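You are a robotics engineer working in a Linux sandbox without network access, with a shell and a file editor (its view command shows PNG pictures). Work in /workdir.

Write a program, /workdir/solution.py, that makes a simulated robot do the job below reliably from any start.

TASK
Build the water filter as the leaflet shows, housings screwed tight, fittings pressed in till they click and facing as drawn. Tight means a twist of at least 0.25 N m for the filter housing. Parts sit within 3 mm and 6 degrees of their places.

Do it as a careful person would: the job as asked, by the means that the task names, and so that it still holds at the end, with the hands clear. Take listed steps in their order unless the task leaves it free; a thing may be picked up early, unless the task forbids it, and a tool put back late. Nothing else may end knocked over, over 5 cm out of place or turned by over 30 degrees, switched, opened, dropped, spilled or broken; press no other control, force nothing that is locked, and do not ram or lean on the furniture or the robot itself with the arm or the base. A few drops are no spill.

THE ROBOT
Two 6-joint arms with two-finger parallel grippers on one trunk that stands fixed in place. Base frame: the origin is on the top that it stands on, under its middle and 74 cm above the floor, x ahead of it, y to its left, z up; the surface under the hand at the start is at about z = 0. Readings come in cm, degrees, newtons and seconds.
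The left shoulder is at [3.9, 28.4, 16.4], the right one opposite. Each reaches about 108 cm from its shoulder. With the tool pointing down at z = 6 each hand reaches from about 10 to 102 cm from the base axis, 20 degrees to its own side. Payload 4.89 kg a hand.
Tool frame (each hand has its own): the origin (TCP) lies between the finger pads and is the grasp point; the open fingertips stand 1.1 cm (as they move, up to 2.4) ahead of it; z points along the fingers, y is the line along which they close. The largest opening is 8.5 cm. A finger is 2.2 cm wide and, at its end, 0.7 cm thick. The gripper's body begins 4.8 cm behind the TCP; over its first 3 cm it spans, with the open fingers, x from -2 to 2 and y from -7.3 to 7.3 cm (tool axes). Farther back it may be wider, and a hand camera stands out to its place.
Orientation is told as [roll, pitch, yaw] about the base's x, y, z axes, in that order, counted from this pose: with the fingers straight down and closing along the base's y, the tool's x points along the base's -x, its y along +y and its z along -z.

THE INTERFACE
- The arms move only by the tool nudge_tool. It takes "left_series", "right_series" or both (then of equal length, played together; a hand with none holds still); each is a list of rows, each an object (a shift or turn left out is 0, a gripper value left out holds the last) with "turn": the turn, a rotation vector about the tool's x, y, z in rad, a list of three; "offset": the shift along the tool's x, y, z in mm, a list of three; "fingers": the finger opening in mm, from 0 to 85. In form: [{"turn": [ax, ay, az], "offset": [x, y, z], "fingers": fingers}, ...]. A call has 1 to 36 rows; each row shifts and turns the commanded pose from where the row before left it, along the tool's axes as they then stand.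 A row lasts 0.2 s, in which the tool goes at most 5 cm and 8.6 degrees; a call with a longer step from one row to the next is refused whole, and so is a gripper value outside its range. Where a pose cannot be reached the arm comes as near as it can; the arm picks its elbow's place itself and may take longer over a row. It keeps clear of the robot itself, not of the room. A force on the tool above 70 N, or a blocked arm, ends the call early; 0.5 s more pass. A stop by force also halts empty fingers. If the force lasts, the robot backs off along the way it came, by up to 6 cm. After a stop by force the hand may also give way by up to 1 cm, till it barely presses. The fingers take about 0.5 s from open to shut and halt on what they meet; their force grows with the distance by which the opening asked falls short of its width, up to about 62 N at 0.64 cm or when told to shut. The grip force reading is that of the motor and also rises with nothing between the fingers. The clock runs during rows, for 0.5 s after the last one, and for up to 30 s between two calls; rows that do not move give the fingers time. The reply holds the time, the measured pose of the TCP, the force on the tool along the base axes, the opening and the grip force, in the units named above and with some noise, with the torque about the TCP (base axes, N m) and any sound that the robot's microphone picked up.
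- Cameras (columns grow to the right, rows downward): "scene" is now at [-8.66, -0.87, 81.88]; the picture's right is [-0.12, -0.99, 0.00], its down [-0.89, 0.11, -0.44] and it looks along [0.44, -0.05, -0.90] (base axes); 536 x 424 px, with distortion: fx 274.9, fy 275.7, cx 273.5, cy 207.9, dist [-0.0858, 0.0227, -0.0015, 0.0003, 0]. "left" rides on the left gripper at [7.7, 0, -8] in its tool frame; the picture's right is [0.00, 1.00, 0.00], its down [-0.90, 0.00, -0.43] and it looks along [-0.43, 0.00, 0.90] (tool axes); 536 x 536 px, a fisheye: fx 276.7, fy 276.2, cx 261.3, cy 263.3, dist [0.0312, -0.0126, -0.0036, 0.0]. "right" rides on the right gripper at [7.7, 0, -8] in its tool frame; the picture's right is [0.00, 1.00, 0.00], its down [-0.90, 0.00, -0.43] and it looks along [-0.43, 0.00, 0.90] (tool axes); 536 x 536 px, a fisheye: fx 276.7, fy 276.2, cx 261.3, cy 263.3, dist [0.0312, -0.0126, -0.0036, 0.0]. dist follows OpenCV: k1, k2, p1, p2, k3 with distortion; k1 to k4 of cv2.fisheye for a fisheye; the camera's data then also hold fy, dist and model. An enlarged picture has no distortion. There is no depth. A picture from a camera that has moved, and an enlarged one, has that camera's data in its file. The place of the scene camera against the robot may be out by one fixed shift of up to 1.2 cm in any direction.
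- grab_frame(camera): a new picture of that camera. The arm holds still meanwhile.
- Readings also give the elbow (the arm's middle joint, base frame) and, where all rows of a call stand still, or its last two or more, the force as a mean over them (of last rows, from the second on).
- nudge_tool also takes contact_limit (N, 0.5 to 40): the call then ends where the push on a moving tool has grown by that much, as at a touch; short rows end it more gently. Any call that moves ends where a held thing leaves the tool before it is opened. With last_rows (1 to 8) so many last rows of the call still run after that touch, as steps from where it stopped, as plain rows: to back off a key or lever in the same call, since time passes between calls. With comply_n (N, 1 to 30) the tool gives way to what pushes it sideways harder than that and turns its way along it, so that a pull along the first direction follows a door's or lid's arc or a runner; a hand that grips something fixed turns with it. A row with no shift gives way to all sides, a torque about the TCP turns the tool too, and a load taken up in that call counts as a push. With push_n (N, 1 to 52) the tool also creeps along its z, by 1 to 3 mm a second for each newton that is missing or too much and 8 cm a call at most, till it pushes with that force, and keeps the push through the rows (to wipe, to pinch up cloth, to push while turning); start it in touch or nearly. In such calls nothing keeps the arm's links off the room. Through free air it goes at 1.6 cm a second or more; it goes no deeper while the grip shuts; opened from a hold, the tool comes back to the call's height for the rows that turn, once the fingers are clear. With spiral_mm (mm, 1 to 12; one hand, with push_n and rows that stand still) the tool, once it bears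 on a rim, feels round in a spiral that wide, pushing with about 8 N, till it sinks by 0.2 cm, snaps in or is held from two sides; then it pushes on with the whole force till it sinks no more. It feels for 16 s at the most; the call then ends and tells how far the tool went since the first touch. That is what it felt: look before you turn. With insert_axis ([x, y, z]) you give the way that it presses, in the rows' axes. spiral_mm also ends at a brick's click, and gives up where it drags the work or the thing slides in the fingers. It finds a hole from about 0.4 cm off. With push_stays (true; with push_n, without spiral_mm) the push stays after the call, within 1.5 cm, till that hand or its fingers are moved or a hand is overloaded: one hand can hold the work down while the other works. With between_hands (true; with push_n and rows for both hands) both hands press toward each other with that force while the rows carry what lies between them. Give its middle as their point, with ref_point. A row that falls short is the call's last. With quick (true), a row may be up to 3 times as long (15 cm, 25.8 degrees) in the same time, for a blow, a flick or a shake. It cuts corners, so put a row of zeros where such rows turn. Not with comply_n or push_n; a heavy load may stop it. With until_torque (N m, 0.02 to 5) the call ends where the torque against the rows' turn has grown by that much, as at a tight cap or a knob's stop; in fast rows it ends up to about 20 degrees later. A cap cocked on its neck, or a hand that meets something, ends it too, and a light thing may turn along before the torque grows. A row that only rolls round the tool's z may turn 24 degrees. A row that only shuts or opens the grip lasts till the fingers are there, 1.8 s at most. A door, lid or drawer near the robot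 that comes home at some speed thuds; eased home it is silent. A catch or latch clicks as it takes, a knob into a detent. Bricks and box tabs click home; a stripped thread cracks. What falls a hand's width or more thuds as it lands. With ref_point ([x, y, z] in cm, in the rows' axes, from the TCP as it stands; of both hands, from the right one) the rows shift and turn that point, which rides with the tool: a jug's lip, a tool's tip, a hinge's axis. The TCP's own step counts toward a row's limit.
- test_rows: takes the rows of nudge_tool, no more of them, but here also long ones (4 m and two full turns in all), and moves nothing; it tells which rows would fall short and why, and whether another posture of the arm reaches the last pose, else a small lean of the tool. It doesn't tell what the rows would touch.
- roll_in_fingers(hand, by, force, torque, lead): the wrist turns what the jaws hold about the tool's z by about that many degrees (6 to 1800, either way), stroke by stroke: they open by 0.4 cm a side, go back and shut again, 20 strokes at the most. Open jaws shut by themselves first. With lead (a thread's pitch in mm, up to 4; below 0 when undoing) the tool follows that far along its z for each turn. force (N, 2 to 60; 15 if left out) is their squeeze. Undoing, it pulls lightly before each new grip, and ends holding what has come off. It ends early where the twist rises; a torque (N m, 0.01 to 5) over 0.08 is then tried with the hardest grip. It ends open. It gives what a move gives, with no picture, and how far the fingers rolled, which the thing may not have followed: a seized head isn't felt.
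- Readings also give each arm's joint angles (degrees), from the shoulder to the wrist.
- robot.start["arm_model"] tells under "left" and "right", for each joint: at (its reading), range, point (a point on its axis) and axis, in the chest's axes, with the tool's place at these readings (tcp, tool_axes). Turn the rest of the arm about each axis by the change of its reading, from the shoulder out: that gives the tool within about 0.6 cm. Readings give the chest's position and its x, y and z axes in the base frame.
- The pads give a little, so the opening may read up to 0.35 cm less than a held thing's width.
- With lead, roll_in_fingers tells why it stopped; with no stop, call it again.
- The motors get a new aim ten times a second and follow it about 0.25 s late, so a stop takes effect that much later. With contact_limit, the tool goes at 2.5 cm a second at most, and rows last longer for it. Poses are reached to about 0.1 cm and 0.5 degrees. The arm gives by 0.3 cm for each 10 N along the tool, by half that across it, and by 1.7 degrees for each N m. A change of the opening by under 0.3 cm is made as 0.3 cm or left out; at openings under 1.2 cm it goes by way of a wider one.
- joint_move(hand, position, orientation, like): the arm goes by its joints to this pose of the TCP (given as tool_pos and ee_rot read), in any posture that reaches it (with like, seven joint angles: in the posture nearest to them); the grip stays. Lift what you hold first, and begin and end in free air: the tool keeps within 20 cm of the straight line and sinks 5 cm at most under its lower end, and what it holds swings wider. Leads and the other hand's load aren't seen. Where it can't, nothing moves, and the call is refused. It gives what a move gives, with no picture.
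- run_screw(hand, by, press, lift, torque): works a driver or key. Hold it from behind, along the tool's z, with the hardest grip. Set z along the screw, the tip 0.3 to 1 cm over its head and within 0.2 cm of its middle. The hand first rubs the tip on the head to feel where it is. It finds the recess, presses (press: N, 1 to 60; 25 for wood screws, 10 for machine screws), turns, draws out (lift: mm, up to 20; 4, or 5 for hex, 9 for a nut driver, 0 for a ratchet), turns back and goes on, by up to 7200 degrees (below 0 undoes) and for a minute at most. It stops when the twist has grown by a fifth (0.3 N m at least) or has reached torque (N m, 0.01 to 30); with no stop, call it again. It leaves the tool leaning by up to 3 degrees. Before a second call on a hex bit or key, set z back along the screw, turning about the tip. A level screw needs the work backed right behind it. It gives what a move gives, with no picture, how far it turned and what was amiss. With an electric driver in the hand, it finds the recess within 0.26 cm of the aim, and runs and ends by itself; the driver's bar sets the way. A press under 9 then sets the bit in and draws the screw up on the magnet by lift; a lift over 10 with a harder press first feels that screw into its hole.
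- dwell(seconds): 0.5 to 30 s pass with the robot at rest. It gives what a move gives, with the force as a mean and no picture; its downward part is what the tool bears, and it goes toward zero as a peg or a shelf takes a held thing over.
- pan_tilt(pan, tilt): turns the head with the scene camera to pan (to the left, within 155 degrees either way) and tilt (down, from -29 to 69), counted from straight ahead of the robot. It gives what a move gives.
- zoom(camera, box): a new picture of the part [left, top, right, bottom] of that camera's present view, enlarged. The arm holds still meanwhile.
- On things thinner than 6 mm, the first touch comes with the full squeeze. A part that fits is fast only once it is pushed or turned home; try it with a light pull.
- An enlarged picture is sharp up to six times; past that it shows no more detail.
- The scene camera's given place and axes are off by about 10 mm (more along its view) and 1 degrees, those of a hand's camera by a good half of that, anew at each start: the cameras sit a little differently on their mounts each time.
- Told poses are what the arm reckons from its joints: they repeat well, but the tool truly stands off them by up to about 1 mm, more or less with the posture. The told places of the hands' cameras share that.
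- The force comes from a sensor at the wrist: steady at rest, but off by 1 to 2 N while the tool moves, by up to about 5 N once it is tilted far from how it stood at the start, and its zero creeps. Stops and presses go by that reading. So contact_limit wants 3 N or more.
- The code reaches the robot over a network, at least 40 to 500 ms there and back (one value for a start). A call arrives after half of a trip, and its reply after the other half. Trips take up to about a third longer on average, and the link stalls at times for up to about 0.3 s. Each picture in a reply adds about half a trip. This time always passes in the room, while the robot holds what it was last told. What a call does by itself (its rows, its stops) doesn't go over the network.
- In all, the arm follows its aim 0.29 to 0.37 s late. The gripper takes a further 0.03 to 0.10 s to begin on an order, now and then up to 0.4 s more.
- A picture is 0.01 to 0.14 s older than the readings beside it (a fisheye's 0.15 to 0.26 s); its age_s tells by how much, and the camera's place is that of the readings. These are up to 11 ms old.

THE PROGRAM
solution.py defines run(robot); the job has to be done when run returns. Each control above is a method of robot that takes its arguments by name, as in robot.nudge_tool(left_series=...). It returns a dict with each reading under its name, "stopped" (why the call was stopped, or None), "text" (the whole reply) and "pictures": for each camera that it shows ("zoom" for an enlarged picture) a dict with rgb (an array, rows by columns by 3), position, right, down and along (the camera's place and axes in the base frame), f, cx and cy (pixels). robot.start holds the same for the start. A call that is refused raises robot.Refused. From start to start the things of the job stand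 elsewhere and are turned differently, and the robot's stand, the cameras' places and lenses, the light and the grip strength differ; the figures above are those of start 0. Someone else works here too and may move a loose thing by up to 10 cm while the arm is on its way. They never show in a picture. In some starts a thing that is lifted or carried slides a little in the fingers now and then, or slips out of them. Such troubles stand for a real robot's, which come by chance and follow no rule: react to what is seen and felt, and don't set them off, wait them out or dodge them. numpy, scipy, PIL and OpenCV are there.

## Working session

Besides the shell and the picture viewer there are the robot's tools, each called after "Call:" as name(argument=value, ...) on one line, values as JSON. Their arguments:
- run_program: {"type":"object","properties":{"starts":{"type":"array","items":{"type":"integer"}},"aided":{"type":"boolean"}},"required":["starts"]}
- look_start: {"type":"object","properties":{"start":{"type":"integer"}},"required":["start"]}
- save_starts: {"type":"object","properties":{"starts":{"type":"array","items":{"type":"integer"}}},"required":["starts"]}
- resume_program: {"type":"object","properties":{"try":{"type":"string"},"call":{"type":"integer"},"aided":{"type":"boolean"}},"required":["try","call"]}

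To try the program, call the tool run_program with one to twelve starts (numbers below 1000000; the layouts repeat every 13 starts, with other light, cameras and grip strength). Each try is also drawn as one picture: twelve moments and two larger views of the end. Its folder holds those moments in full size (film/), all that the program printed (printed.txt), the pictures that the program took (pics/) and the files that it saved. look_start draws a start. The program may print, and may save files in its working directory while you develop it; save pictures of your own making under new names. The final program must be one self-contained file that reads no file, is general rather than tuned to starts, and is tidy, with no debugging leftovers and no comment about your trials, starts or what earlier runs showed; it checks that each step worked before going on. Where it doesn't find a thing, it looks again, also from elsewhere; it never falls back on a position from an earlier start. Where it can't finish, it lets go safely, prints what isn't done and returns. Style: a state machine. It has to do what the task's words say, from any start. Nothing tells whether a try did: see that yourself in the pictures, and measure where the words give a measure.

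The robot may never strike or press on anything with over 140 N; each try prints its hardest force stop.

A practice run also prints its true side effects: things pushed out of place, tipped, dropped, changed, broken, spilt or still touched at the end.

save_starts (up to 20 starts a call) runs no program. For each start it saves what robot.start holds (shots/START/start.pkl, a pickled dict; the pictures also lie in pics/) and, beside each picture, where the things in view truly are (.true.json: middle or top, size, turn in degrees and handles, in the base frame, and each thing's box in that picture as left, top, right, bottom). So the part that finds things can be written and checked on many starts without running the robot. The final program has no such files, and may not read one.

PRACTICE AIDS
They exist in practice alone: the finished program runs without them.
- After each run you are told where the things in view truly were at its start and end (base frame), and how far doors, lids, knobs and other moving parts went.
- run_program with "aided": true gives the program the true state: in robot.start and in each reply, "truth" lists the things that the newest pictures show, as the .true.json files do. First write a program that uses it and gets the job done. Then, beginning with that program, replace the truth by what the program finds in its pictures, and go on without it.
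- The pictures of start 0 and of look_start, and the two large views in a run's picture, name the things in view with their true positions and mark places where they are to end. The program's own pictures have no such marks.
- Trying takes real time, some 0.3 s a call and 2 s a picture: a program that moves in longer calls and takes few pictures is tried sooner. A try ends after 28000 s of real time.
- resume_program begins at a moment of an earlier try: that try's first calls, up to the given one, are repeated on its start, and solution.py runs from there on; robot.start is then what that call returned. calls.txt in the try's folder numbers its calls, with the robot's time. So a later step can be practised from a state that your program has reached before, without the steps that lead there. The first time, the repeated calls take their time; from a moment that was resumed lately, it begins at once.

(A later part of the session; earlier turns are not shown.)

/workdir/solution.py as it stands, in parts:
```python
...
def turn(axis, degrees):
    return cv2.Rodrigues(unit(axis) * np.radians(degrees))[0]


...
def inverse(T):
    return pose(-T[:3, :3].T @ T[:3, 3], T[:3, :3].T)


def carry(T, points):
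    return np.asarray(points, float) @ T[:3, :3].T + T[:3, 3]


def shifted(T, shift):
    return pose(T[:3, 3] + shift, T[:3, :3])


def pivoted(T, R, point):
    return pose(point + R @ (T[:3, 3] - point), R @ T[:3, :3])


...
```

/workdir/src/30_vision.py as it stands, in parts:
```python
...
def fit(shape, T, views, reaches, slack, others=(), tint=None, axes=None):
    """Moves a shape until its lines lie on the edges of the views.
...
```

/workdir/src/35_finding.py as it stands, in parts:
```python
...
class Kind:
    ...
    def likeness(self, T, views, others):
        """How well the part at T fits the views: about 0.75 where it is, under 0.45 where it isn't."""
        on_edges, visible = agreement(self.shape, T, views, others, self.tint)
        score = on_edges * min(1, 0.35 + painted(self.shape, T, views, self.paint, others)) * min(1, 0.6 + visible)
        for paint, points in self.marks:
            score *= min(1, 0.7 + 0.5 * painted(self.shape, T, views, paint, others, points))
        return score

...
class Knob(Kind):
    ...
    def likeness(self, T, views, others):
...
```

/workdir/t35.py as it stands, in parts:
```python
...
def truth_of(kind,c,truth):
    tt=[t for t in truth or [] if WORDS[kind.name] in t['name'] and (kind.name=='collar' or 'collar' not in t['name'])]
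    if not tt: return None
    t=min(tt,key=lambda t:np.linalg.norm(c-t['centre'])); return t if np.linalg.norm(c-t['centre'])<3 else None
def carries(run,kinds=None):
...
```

```bash
cd /workdir && cat > t39.py <<'E'
from t35 import *
runs=sorted(glob.glob('runs/030_start*')+glob.glob('runs/028_start*')); rows=[]; rng=np.random.default_rng(0)
for run in runs:
  for c in carries(run):
    kind=c['kind']; skew=np.degrees(.05/kind.shape.size); ref=c['views'][0][1]
    if kind.name=='spout': continue
    def reading(grip,v,reaches=[0.15,0.08,0.05,0.03]):
        T=fit(kind.shape,v.tool@grip,[v],reaches,(0.2,0.08,0.2,skew,5,skew),tint=kind.tint,axes=v.tool[:3,:3]); return kind.likeness(T,[v],()),inverse(v.tool)@T
    for k,v in c['views'][1:3]:
        t=truth_of(kind,carry(v.tool@c['g0'],kind.shape.centre),v.truth)
        if not t: continue
        s,g=reading(c['g0'],v); err=lambda g:np.linalg.norm(carry(v.tool@g,kind.shape.centre)-t['centre'])
        s2,g2=max((reading(shifted(pivoted(c['g0'],turn(Y,a),1.5*Z),(x,0,z)),v) for a,x,z in itertools.product((-12,0,12),(-.5,0,.5),(-.3,.2,.8))),key=lambda p:p[0])
        if s2>s+.04 and np.linalg.norm(carry(g2,kind.shape.centre)-carry(g,kind.shape.centre))>.15:
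            r1,r2=(kind.likeness(ref.tool@x,[ref],()) for x in (g,g2)); r0=reading(c['g0'],ref); 
            print('%s %s %-7s %3d firm %.2f slid %.2f | ref0 %.2f ref(firm) %.2f ref(slid) %.2f | now(ref0) %.2f | err g0 %.2f firm %.2f slid %.2f %s'%(run[5:8],run[14:],kind.name[:7],k,s,s2,r0[0],r1,r2,kind.likeness(v.tool@r0[1],[v],()),err(c['g0']),err(g),err(g2),'GOOD' if err(g2)<err(g)-.08 else 'BAD' if err(g2)>err(g)+.08 else ''),flush=True)
E
time python3 t39.py
```

```text
028 0 gasket   18 firm 0.78 slid 0.82 | ref0 0.78 ref(firm) 0.76 ref(slid) 0.81 | now(ref0) 0.79 | err g0 0.14 firm 0.15 slid 0.26 BAD
028 0 elbow   150 firm 0.42 slid 0.75 | ref0 0.84 ref(firm) 0.77 ref(slid) 0.58 | now(ref0) 0.44 | err g0 0.44 firm 0.47 slid 0.30 GOOD
028 0 elbow   151 firm 0.46 slid 0.79 | ref0 0.84 ref(firm) 0.72 ref(slid) 0.54 | now(ref0) 0.41 | err g0 0.46 firm 0.44 slid 0.26 GOOD
028 2 green c  79 firm 0.71 slid 0.81 | ref0 0.88 ref(firm) 0.74 ref(slid) 0.68 | now(ref0) 0.69 | err g0 0.14 firm 0.07 slid 0.66 BAD
028 3 gasket   39 firm 0.49 slid 0.77 | ref0 0.57 ref(firm) 0.41 ref(slid) 0.77 | now(ref0) 0.60 | err g0 0.12 firm 0.13 slid 0.32 BAD
028 3 gasket   40 firm 0.57 slid 0.73 | ref0 0.57 ref(firm) 0.57 ref(slid) 0.78 | now(ref0) 0.57 | err g0 0.13 firm 0.07 slid 0.36 BAD
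028 3 green c  72 firm 0.70 slid 0.80 | ref0 0.93 ref(firm) 0.79 ref(slid) 0.65 | now(ref0) 0.76 | err g0 0.35 firm 0.30 slid 0.57 BAD
030 57 white c  40 firm 0.83 slid 0.87 | ref0 0.87 ref(firm) 0.85 ref(slid) 0.84 | now(ref0) 0.83 | err g0 0.11 firm 0.09 slid 0.24 BAD
030 57 housing 111 firm 0.57 slid 0.63 | ref0 0.58 ref(firm) 0.51 ref(slid) 0.55 | now(ref0) 0.53 | err g0 0.24 firm 0.27 slid 0.14 GOOD
030 58 white c  39 firm 0.79 slid 0.83 | ref0 0.83 ref(firm) 0.83 ref(slid) 0.86 | now(ref0) 0.76 | err g0 0.06 firm 0.06 slid 0.15 BAD
030 58 white c  40 firm 0.79 slid 0.84 | ref0 0.83 ref(firm) 0.83 ref(slid) 0.82 | now(ref0) 0.75 | err g0 0.06 firm 0.06 slid 0.21 BAD
030 58 green c  57 firm 0.68 slid 0.73 | ref0 0.88 ref(firm) 0.69 ref(slid) 0.69 | now(ref0) 0.58 | err g0 0.41 firm 0.41 slid 0.24 GOOD
030 58 green c  58 firm 0.56 slid 0.67 | ref0 0.88 ref(firm) 0.66 ref(slid) 0.41 | now(ref0) 0.52 | err g0 0.59 firm 0.52 slid 0.67 BAD
030 58 housing 134 firm 0.68 slid 0.72 | ref0 0.66 ref(firm) 0.59 ref(slid) 0.53 | now(ref0) 0.58 | err g0 0.19 firm 0.16 slid 0.15 
030 58 gauge   151 firm 0.62 slid 0.67 | ref0 0.69 ref(firm) 0.65 ref(slid) 0.41 | now(ref0) 0.57 | err g0 0.13 firm 0.12 slid 0.81 BAD
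030 58 elbow   161 firm 0.30 slid 0.71 | ref0 0.78 ref(firm) 0.58 ref(slid) 0.22 | now(ref0) 0.32 | err g0 0.34 firm 0.36 slid 0.07 GOOD
030 58 elbow   175 firm 0.56 slid 0.62 | ref0 0.81 ref(firm) 0.55 ref(slid) 0.59 | now(ref0) 0.63 | err g0 0.18 firm 0.20 slid 0.80 BAD
030 58 elbow   176 firm 0.55 slid 0.64 | ref0 0.81 ref(firm) 0.53 ref(slid) 0.55 | now(ref0) 0.64 | err g0 0.10 firm 0.10 slid 0.91 BAD
030 58 elbow   182 firm 0.64 slid 0.72 | ref0 0.65 ref(firm) 0.42 ref(slid) 0.44 | now(ref0) 0.42 | err g0 0.21 firm 0.24 slid 0.39 BAD
030 58 elbow   183 firm 0.64 slid 0.70 | ref0 0.65 ref(firm) 0.50 ref(slid) 0.46 | now(ref0) 0.49 | err g0 0.21 firm 0.22 slid 0.37 BAD
030 58 collar  202 firm 0.46 slid 0.85 | ref0 0.81 ref(firm) 0.35 ref(slid) 0.35 | now(ref0) 0.26 | err g0 0.27 firm 0.40 slid 0.14 GOOD
030 58 collar  203 firm 0.49 slid 0.67 | ref0 0.81 ref(firm) 0.35 ref(slid) 0.34 | now(ref0) 0.37 | err g0 0.31 firm 0.43 slid 0.11 GOOD
030 59 plug     97 firm 0.66 slid 0.76 | ref0 0.76 ref(firm) 0.74 ref(slid) 0.34 | now(ref0) 0.68 | err g0 0.21 firm 0.21 slid 0.47 BAD
030 61 green c  58 firm 0.46 slid 0.56 | ref0 0.65 ref(firm) 0.39 ref(slid) 0.44 | now(ref0) 0.55 | err g0 0.07 firm 0.09 slid 0.64 BAD
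030 61 plug     77 firm 0.65 slid 0.69 | ref0 0.64 ref(firm) 0.60 ref(slid) 0.51 | now(ref0) 0.61 | err g0 0.21 firm 0.16 slid 0.83 BAD
030 61 housing 106 firm 0.56 slid 0.62 | ref0 0.79 ref(firm) 0.67 ref(slid) 0.72 | now(ref0) 0.54 | err g0 0.04 firm 0.12 slid 0.54 BAD
030 61 housing 107 firm 0.50 slid 0.57 | ref0 0.79 ref(firm) 0.68 ref(slid) 0.71 | now(ref0) 0.55 | err g0 0.08 firm 0.05 slid 0.57 BAD
030 61 housing 116 firm 0.67 slid 0.73 | ref0 0.75 ref(firm) 0.70 ref(slid) 0.72 | now(ref0) 0.68 | err g0 0.21 firm 0.21 slid 0.18 
030 61 housing 117 firm 0.64 slid 0.71 | ref0 0.75 ref(firm) 0.61 ref(slid) 0.68 | now(ref0) 0.62 | err g0 0.16 firm 0.23 slid 0.22 
030 61 gauge   134 firm 0.33 slid 0.39 | ref0 0.40 ref(firm) 0.35 ref(slid) 0.46 | now(ref0) 0.28 | err g0 0.26 firm 0.24 slid 1.33 BAD
030 61 elbow   147 firm 0.44 slid 0.57 | ref0 0.63 ref(firm) 0.53 ref(slid) 0.49 | now(ref0) 0.43 | err g0 0.19 firm 0.20 slid 0.63 BAD
030 61 elbow   173 firm 0.48 slid 0.67 | ref0 0.60 ref(firm) 0.32 ref(slid) 0.38 | now(ref0) 0.32 | err g0 0.19 firm 0.05 slid 0.19 BAD
030 61 elbow   180 firm 0.49 slid 0.53 | ref0 0.59 ref(firm) 0.57 ref(slid) 0.55 | now(ref0) 0.49 | err g0 0.18 firm 0.12 slid 0.43 BAD
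030 62 black c  57 firm 0.69 slid 0.81 | ref0 0.89 ref(firm) 0.75 ref(slid) 0.50 | now(ref0) 0.62 | err g0 0.18 firm 0.15 slid 0.66 BAD
030 62 plug     84 firm 0.74 slid 0.81 | ref0 0.60 ref(firm) 0.56 ref(slid) 0.61 | now(ref0) 0.78 | err g0 0.24 firm 0.23 slid 0.07 GOOD
030 62 plug     85 firm 0.71 slid 0.78 | ref0 0.60 ref(firm) 0.57 ref(slid) 0.56 | now(ref0) 0.74 | err g0 0.25 firm 0.23 slid 0.52 BAD
030 62 gauge   139 firm 0.61 slid 0.66 | ref0 0.60 ref(firm) 0.36 ref(slid) 0.32 | now(ref0) 0.26 | err g0 0.35 firm 0.17 slid 0.24 
030 62 collar  190 firm 0.49 slid 0.74 | ref0 0.71 ref(firm) 0.40 ref(slid) 0.39 | now(ref0) 0.49 | err g0 0.06 firm 0.12 slid 0.47 BAD
real	2m25.712s
user	2m23.411s
sys	0m0.604s
```

```bash
cd /workdir && ls && wc -l src/*.py && cat build.sh && cat src/00_head.py src/10_geometry.py src/20_parts.py
```

```text
__pycache__
build.sh
cache
cal11.pkl
cal12.npy
cal12.pkl
dbg.py
e1.py
ed.py
exp
f1.py
m7.py
m7b.py
m7c.py
m7d.py
m7e.py
m7f.py
m7g.py
m7h.py
m7i.py
meas1.py
meas2.py
mk.sh
mont.py
ov.py
pics
pv.py
rect.py
runs
selfc.py
shots
sm.sh
solution.py
src
start0
sv.py
t1.py
t10.py
t11.py
t12.py
t13.py
t14.py
t15.py
t16.py
t17.py
t18.py
t2.py
t20.py
t21.py
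t22.py
t23.py
t24.py
t25.py
t26.py
t27.py
t28.py
t3.py
t30.py
t31.py
t32.py
t33.py
t34.py
t35.py
t36.py
t37.py
t38.py
t39.py
t4.py
t5.py
t6.py
t7.py
t8.py
t9.py
tt.py
v
    14 src/00_head.py
   260 src/10_geometry.py
    58 src/20_parts.py
   352 src/30_vision.py
   191 src/35_finding.py
   274 src/40_arm.py
   215 src/50_motion.py
   279 src/60_plan.py
   522 src/70_builder.py
  2165 total
#!/bin/bash
cd /workdir; cat src/*.py "$@" > solution.py; python3 -m py_compile solution.py
"""Builds the water filter of the leaflet.

Lengths are in cm, angles in degrees, forces in N. A pose is a 4 x 4 matrix in the robot's base
frame. Every part has its own frame: z points up as it sits in the finished filter, and the origin
is at its foot.
"""
import contextlib
import functools
import itertools

import cv2
import numpy as np
from scipy.spatial.transform import Rotation

# ------------------------------------------------------------------------------------- geometry

X, Y, Z = np.eye(3)


def unit(v):
    v = np.asarray(v, float)
    return v / np.sqrt((v * v).sum(axis=-1, keepdims=True) + 1e-18)


def cross(a, b):
    a, b = np.asarray(a), np.asarray(b)
    return (a * b.take((1, 2, 0), -1) - b * a.take((1, 2, 0), -1)).take((1, 2, 0), -1)


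def turn(axis, degrees):
    return cv2.Rodrigues(unit(axis) * np.radians(degrees))[0]


def turn_vector(R):
    """The rotation vector of R, in degrees."""
    return np.degrees(Rotation.from_matrix(R).as_rotvec())


def turn_between(A, B):
    """By how many degrees two poses are turned against each other."""
    return np.degrees(np.arccos(np.clip((np.sum(A[:3, :3] * B[:3, :3]) - 1) / 2, -1, 1)))


def angle(a, b):
    return np.degrees(np.arccos(np.clip(unit(a) @ unit(b), -1, 1)))


def angle_about(axis, a, b):
    """The turn about a unit axis that takes a to b."""
    return np.degrees(np.arctan2(cross(a, b) @ axis, a @ b - (a @ axis) * (b @ axis)))


def swing(a, b):
    """The smallest rotation that takes direction a to direction b."""
    axis = cross(a, b)
    return turn(axis if np.linalg.norm(axis) > 1e-9 else across(a), angle(a, b))


def across(a):
    return unit(cross(a, X if abs(unit(a)[0]) < 0.7 else Y))


def wrap(degrees):
    return (degrees + 180) % 360 - 180


def tilt(T):
    """How far a pose's z leans from straight up; also for a stack of poses."""
    return np.degrees(np.arccos(np.clip(T[..., 2, 2], -1, 1)))


def pose(position=(0, 0, 0), R=None):
    T = np.eye(4)
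    T[:3, 3] = position
    if R is not None:
        T[:3, :3] = R
    return T


def flat_pose(x, y, yaw, z=0.0):
    return pose((x, y, z), turn(Z, yaw))


def inverse(T):
    return pose(-T[:3, :3].T @ T[:3, 3], T[:3, :3].T)


def carry(T, points):
    return np.asarray(points, float) @ T[:3, :3].T + T[:3, 3]


def shifted(T, shift):
    return pose(T[:3, 3] + shift, T[:3, :3])


def pivoted(T, R, point):
    return pose(point + R @ (T[:3, 3] - point), R @ T[:3, :3])


def twisted(T, twist, point):
    """T shifted by twist[:3] and turned about the point by twist[3:] (radians)."""
    return shifted(pivoted(T, cv2.Rodrigues(np.array(twist[3:]))[0], point), twist[:3])


def raised(T, height):
    return shifted(T, Z * height)


def backed(T, distance):
    """T drawn back along its own z."""
    return shifted(T, -distance * T[:3, 2])


def ring(centre, axis, radius):
    return np.array([centre + radius * turn(axis, a) @ across(axis) for a in range(0, 360, 30)])


def tube(start, end, radius, end_radius=None, bore=0.0, edges=True):
    """A cylinder, cone or pipe. Without edges only its sides show as lines in a picture."""
    return np.r_[start, end, radius, radius if end_radius is None else end_radius, bore, edges]


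def lathe(profile, at=(0, 0, 0), axis=Z, bore=0.0):
    """The tubes of a turned body, from its (height, radius) corners."""
    at, axis = np.array(at, float), np.array(axis, float)
    return [tube(at + axis * z0, at + axis * z1, r0, r1, bore)
            for (z0, r0), (z1, r1) in zip(profile, profile[1:]) if z1 > z0]


def box(low, high):
    return np.r_[np.minimum(low, high), np.maximum(low, high)]


class Shape:
    """A rigid body made of tubes and boxes, with printed circles (centre, normal, radius) and lines.

    If some of it is clear, `opaque` is the shape of the rest."""

    def __init__(self, tubes=(), boxes=(), circles=(), lines=(), box_edges=False, step=0.25, opaque=None):
        tubes, self.opaque = np.reshape(tubes, (-1, 10)), opaque or self
        self.boxes = np.reshape(boxes, (-1, 6))
        self.start, self.axis = tubes[:, :3], unit(tubes[:, 3:6] - tubes[:, :3])
        self.length = np.linalg.norm(tubes[:, 3:6] - tubes[:, :3], axis=1)
        self.radii, self.bore, self.step = tubes[:, 6:8], tubes[:, 8], step
        self.circles, self.lines = list(circles), list(lines)
        for row, axis in zip(tubes[tubes[:, 9] > 0], self.axis[tubes[:, 9] > 0]):
            self.circles += [(centre, axis, r) for centre, outer in ((row[:3], row[6]), (row[3:6], row[7]))
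                             for r in (outer, row[8]) if r > 0]
        if box_edges:
            for low_high in self.boxes:
                corners = np.array(list(itertools.product(*low_high.reshape(2, 3).T)))
                self.lines += [(corners[i], corners[i | bit]) for i in range(8) for bit in (1, 2, 4)
                               if not i & bit]
        reach = self.radii.max(axis=1)[:, None] * np.sqrt(np.clip(1 - self.axis ** 2, 0, 1))
        hull = np.vstack([end + side * reach for end in (tubes[:, :3], tubes[:, 3:6]) for side in (-1, 1)]
                         + [self.boxes.reshape(-1, 3), np.reshape(self.lines, (-1, 3))])
        self.centre, self.extent = (hull.min(axis=0) + hull.max(axis=0)) / 2, np.ptp(hull, axis=0) / 2
        self.size = np.linalg.norm(self.extent)
        self._creases = self._skin = self._core = None

    def creases(self):
        """Points on the fixed lines of the shape, and the lines' directions there."""
        if self._creases is None:
            found = [np.zeros((0, 6))]
            for centre, axis, radius in self.circles:
                a = np.linspace(0, 2 * np.pi, max(14, int(6.3 * radius / self.step)), endpoint=False)[:, None]
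                out = np.cos(a) * across(axis) + np.sin(a) * cross(axis, across(axis))
                found.append(np.c_[centre + radius * out, cross(axis, out)])
            for a, b in np.reshape(self.lines, (-1, 2, 3)):
                n = max(2, int(np.linalg.norm(b - a) / self.step))
                found.append(np.c_[a + (np.arange(n)[:, None] + 0.5) / n * (b - a), np.tile(unit(b - a), (n, 1))])
            found = np.vstack(found)
            self._creases = found[np.sort(np.unique(found[:, :3].round(3) + 0.0, axis=0, return_index=True)[1])]
        return self._creases

    def contour(self, eye):
        """The points of all lines that may show from the eye, and the lines' directions."""
        sight, length, r0, r1 = eye - self.start, self.length[:, None], self.radii[:, :1], self.radii[:, 1:]
        height = (sight * self.axis).sum(axis=1, keepdims=True)
        out = sight - height * self.axis
        cos = (r0 + (r1 - r0) * height / length) / np.maximum(np.linalg.norm(out, axis=1, keepdims=True), 1e-6)
        counts = np.round(self.length / self.step).astype(int) * (np.abs(cos[:, 0]) < 0.98)
        owner = np.repeat(np.arange(len(counts)), counts)
        part = (np.arange(len(owner)) - (np.cumsum(counts) - counts)[owner] + 0.5) / counts[owner]
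        front, aside = cos * unit(out), np.sqrt(np.maximum(1 - cos * cos, 0)) * cross(self.axis, unit(out))
        found = [self.creases()]
        for rim in (front - aside, front + aside):
            line = self.axis * length + (r1 - r0) * rim
            found.append(np.hstack([(self.start + r0 * rim)[owner] + part[:, None] * line[owner], unit(line)[owner]]))
        found = np.vstack(found)
        return found[:, :3], found[:, 3:]

    def first_hit(self, eye, points, slim=0.0):
        """Where the rays from the eye first meet the shape: 1 is at the point, inf is nowhere."""
        ray = (points - eye).T.copy()
        hit = np.full(len(points), np.inf)
        if len(self.start):
            sight, bore = eye - self.start, self.bore[:, None]
            height, climb = (sight * self.axis).sum(axis=1, keepdims=True), self.axis @ ray + 1e-9
            a = np.maximum((ray * ray).sum(axis=0) - climb ** 2, 1e-9)
            middle = (climb * height - sight @ ray) / a
            miss = (sight * sight).sum(axis=1, keepdims=True) - height ** 2 - a * middle ** 2
            outer = np.sqrt(np.maximum((self.radii.min(axis=1, keepdims=True) - slim) ** 2 - miss, 0) / a)
            inner = np.sqrt(np.maximum(((bore + slim) * (bore > 0)) ** 2 - miss, 0) / a)
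            t0, t1 = (slim - height) / climb, (self.length[:, None] - slim - height) / climb
            enter = np.maximum(middle - outer, np.minimum(t0, t1))
            leave = np.minimum(middle + outer, np.maximum(t0, t1))
            enter = np.where(np.abs(enter - middle) < inner, middle + inner, enter)
            hit = np.where((enter < leave) & (enter > 0), enter, np.inf).min(axis=0)
        if len(self.boxes):
            ray += 1e-9
            t0, t1 = (self.boxes[:, :3] + slim - eye)[..., None] / ray, (self.boxes[:, 3:] - slim - eye)[..., None] / ray
            enter, leave = np.minimum(t0, t1).max(axis=1), np.maximum(t0, t1).min(axis=1)
            hit = np.minimum(hit, np.where((enter < leave) & (enter > 0), enter, np.inf).min(axis=0))
        return hit

    def distance(self, points, filled=False):
        """The signed distance of points from the shape; filled takes its pipes as solid."""
        best, points = np.full(len(points), np.inf), points.T.copy()
        if len(self.start):
            length, bore, r0, r1 = self.length[:, None], self.bore[:, None], self.radii[:, :1], self.radii[:, 1:]
            height = self.axis @ points - (self.start * self.axis).sum(axis=1, keepdims=True)
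            square = (points * points).sum(axis=0) - 2 * self.start @ points + (self.start ** 2).sum(axis=1, keepdims=True)
            off = np.sqrt(np.maximum(square - height ** 2, 0))
            radius = r0 + (r1 - r0) * np.clip(height / length, 0, 1)
            side = np.maximum(off - radius, np.where((bore > 0) & (not filled), bore, -np.inf) - off)
            end = np.abs(height - length / 2) - length / 2
            best = (np.sqrt(np.maximum(side, 0) ** 2 + np.maximum(end, 0) ** 2)
                    + np.minimum(np.maximum(side, end), 0)).min(axis=0)
        for low_high in self.boxes[..., None]:
            out = np.maximum(low_high[:3] - points, points - low_high[3:])
            best = np.minimum(best, np.linalg.norm(np.maximum(out, 0), axis=0) + np.minimum(out.max(axis=0), 0))
        return best

    def skin(self):
        """Points spread over the outside of the tubes, as balls of no size."""
        if self._skin is None:
            found = []
            for start, axis, length, (r0, r1) in zip(self.start, self.axis, self.length, self.radii):
                a = np.linspace(0, 2 * np.pi, max(8, int(9 * max(r0, r1))), endpoint=False)[:, None]
                out = np.cos(a) * across(axis) + np.sin(a) * cross(axis, across(axis))
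                found += [start + axis * length * part + (r0 + (r1 - r0) * part) * out
                          for part in np.linspace(0, 1, 2 + int(length / 1.2))]
            self._skin = np.pad(np.unique(np.vstack(found).round(3) + 0.0, axis=0), ((0, 0), (0, 1)))
        return self._skin

    def core(self):
        """Two dozen points spread through the bulk of the shape."""
        if self._core is None:
            points = self.centre + self.extent * np.random.default_rng(0).uniform(-1, 1, (3000, 3))
            depth = -self.distance(points)
            self._core = points[depth > 0.4 * depth.max()][:24]
        return self._core


def gaps(balls, bodies, cap=4.0, table=True):
    """How far each ball (x, y, z, radius) keeps from the table and from the bodies (shape, pose)."""
    centres, radii = balls.reshape(-1, 4).T[:3].copy(), balls[..., 3].ravel()
    best = np.minimum(centres[2] - radii if table else np.full(len(radii), cap), cap)
    for shape, T in bodies:
        local = T[:3, :3].T @ (centres - T[:3, 3:])
        near = np.flatnonzero((np.abs(local - shape.centre[:, None]) - shape.extent[:, None]).max(axis=0) - radii < best)
        if len(near):
            best[near] = np.minimum(best[near], shape.distance(local[:, near].T) - radii[near])
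    return best.reshape(balls.shape[:-1])


def posed(balls, poses):
    """The balls at each of the poses."""
    poses = np.asarray(poses)
    centres = balls[:, :3] @ poses[:, :3, :3].transpose(0, 2, 1) + poses[:, None, :3, 3]
    return np.concatenate([centres, np.broadcast_to(balls[:, 3:], centres.shape[:2] + (1,))], axis=2)


# ---------------------------------------------------------------------------------------- parts

SLAB_TOP, BOSS_TOP, SOCKET_TOP, BOARD_TOP, RAIL_TOP = 3.2, 5.0, 4.6, 1.0, 1.8
STAGES = {'white': -8.5, 'black': 0.0, 'green': 8.5}
PORTS = {'elbow': (-14.3, -2.4), 'gauge': (-14.3, 2.4), 'knob': (14.3, -2.7), 'spout': (14.3, 2.0)}


def base_shape():
    tubes, circles = [], []
    for x in STAGES.values():
        tubes += lathe([(SLAB_TOP, 2.2), (BOSS_TOP, 2.2)], (x, 0, 0), bore=1.825)
        tubes += lathe([(SLAB_TOP, 0.625), (4.53, 0.625), (4.65, 0.505)], (x, 0, 0))
        circles.append((np.array([x, -3.7, 3.25]), Z, 0.714))
    for port, outer, bore in (('elbow', 1.0, 0.575), ('gauge', 0.85, 0.425), ('spout', 1.1, 0.675)):
        tubes += lathe([(SLAB_TOP, outer), (SOCKET_TOP - 0.08, outer)], PORTS[port] + (0,), bore=bore)
        tubes.append(tube(PORTS[port] + (SOCKET_TOP - 0.08,), PORTS[port] + (SOCKET_TOP,), outer))
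    tubes += lathe([(SLAB_TOP, 0.9), (3.84, 0.9), (3.84, 0.4), (4.95, 0.4), (5.05, 0.3)], PORTS['knob'] + (0,))
    return Shape(tubes, [box((-17, -4.8, 0), (17, 4.8, SLAB_TOP))], circles)


def board_shape(holders, rail_middle, rail_gap, rail_length):
    x, y = rail_middle
    rails = [box((x + side * rail_gap - 0.28, y - rail_length, BOARD_TOP),
                 (x + side * rail_gap + 0.28, y + rail_length, RAIL_TOP)) for side in (-1, 1)]
    return Shape([tube((x, y, BOARD_TOP), (x, y, top), r, bore=bore) for x, y, top, r, bore in holders],
                 [box((-12, -12, 0), (12, 12, BOARD_TOP))] + rails, box_edges=True, step=0.4)


def spout_shape():
    bend = np.radians(np.arange(0, 181, 18))
    way = [(0, 0, 4.9)] + [(3 - 3 * np.cos(a), 0, 13.08 + 3 * np.sin(a)) for a in bend] + [(6, 0, 11.75)]
    return Shape(lathe([(0, 0.55), (0.1, 0.64), (1.2, 0.64), (1.2, 0.99), (4.25, 0.99), (4.9, 0.47)])
                 + [tube(a, b, 0.47, edges=False) for a, b in zip(way, way[1:])], circles=[(np.array(way[-1]), Z, 0.47)])


BASE = base_shape()
BOARD = Shape(boxes=[box((-12, -12, 0), (12, 12, BOARD_TOP))], box_edges=True, step=0.5)
LEAFLET = Shape(boxes=[box((0, -21.25, 0), (0.3, 21.25, 30.1))], box_edges=True, step=0.6)
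BOARDS = {'left': board_shape([(-0.2, y, 2.0, 1.0, 0.65) for y in (-7.8, 0, 7.8)], (-7.8, 0), 1.5, 11.1),
          'right': board_shape([(-7.8, 6, 2.6, 0.95, 0.575), (-7.8, 0, 2.6, 0.78, 0.425), (-0.5, 6.8, 3.6, 1.4, 1.05)],
                               (-7.8, -7.4), 0.95, 2.4)}
GASKET = Shape(lathe([(0, 2.68), (0.5, 2.68)], bore=2.25), step=0.2)
CARTRIDGE = Shape(lathe([(0, 1.65), (8.5, 1.65)], bore=0.675), step=0.2)
PLUG = Shape(lathe([(0, 0.52), (0.1, 0.62), (0.8, 0.62), (0.8, 1.49), (1.1, 1.49), (1.1, 0.79), (2.2, 0.79), (2.3, 0.69)]),
             step=0.12)
HOUSING_NUT = lathe([(0, 2.65), (1.8, 2.65)], bore=2.27)
HOUSING = Shape(HOUSING_NUT + [tube(1.8 * Z, 9.45 * Z, 2.57, edges=False), tube(9.45 * Z, 10 * Z, 2.57, 2.22)],
                opaque=Shape(HOUSING_NUT))
ELBOW = Shape(lathe([(0, 0.47), (0.08, 0.55), (1.2, 0.55), (1.2, 1.0), (3.9, 1.0), (4.2, 0.7)])
              + [tube((0.7, 0, 3.03), (2.8, 0, 3.03), 0.79, edges=False), tube((2.8, 0, 3.03), (3.08, 0, 3.03), 0.6)],
              circles=[(np.array([2.8, 0, 3.03]), X, 0.79)], step=0.15)
GAUGE = Shape(lathe([(0, 0.38), (1.2, 0.38)]) + [tube((0, 0, 1.2), (0, 0, 2.4), 0.66, edges=False),
                                                 tube((-0.85, 0, 4.2), (0.85, 0, 4.2), 1.89)], step=0.15)
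KNOB = Shape(lathe([(0, 1.22), (1.85, 1.22), (2.0, 1.1)]), circles=[(np.zeros(3), Z, 0.45)], step=0.13)
COLLAR = Shape(lathe([(0, 1.65), (0.95, 1.65)], bore=1.14), step=0.15)
SPOUT = spout_shape()
```

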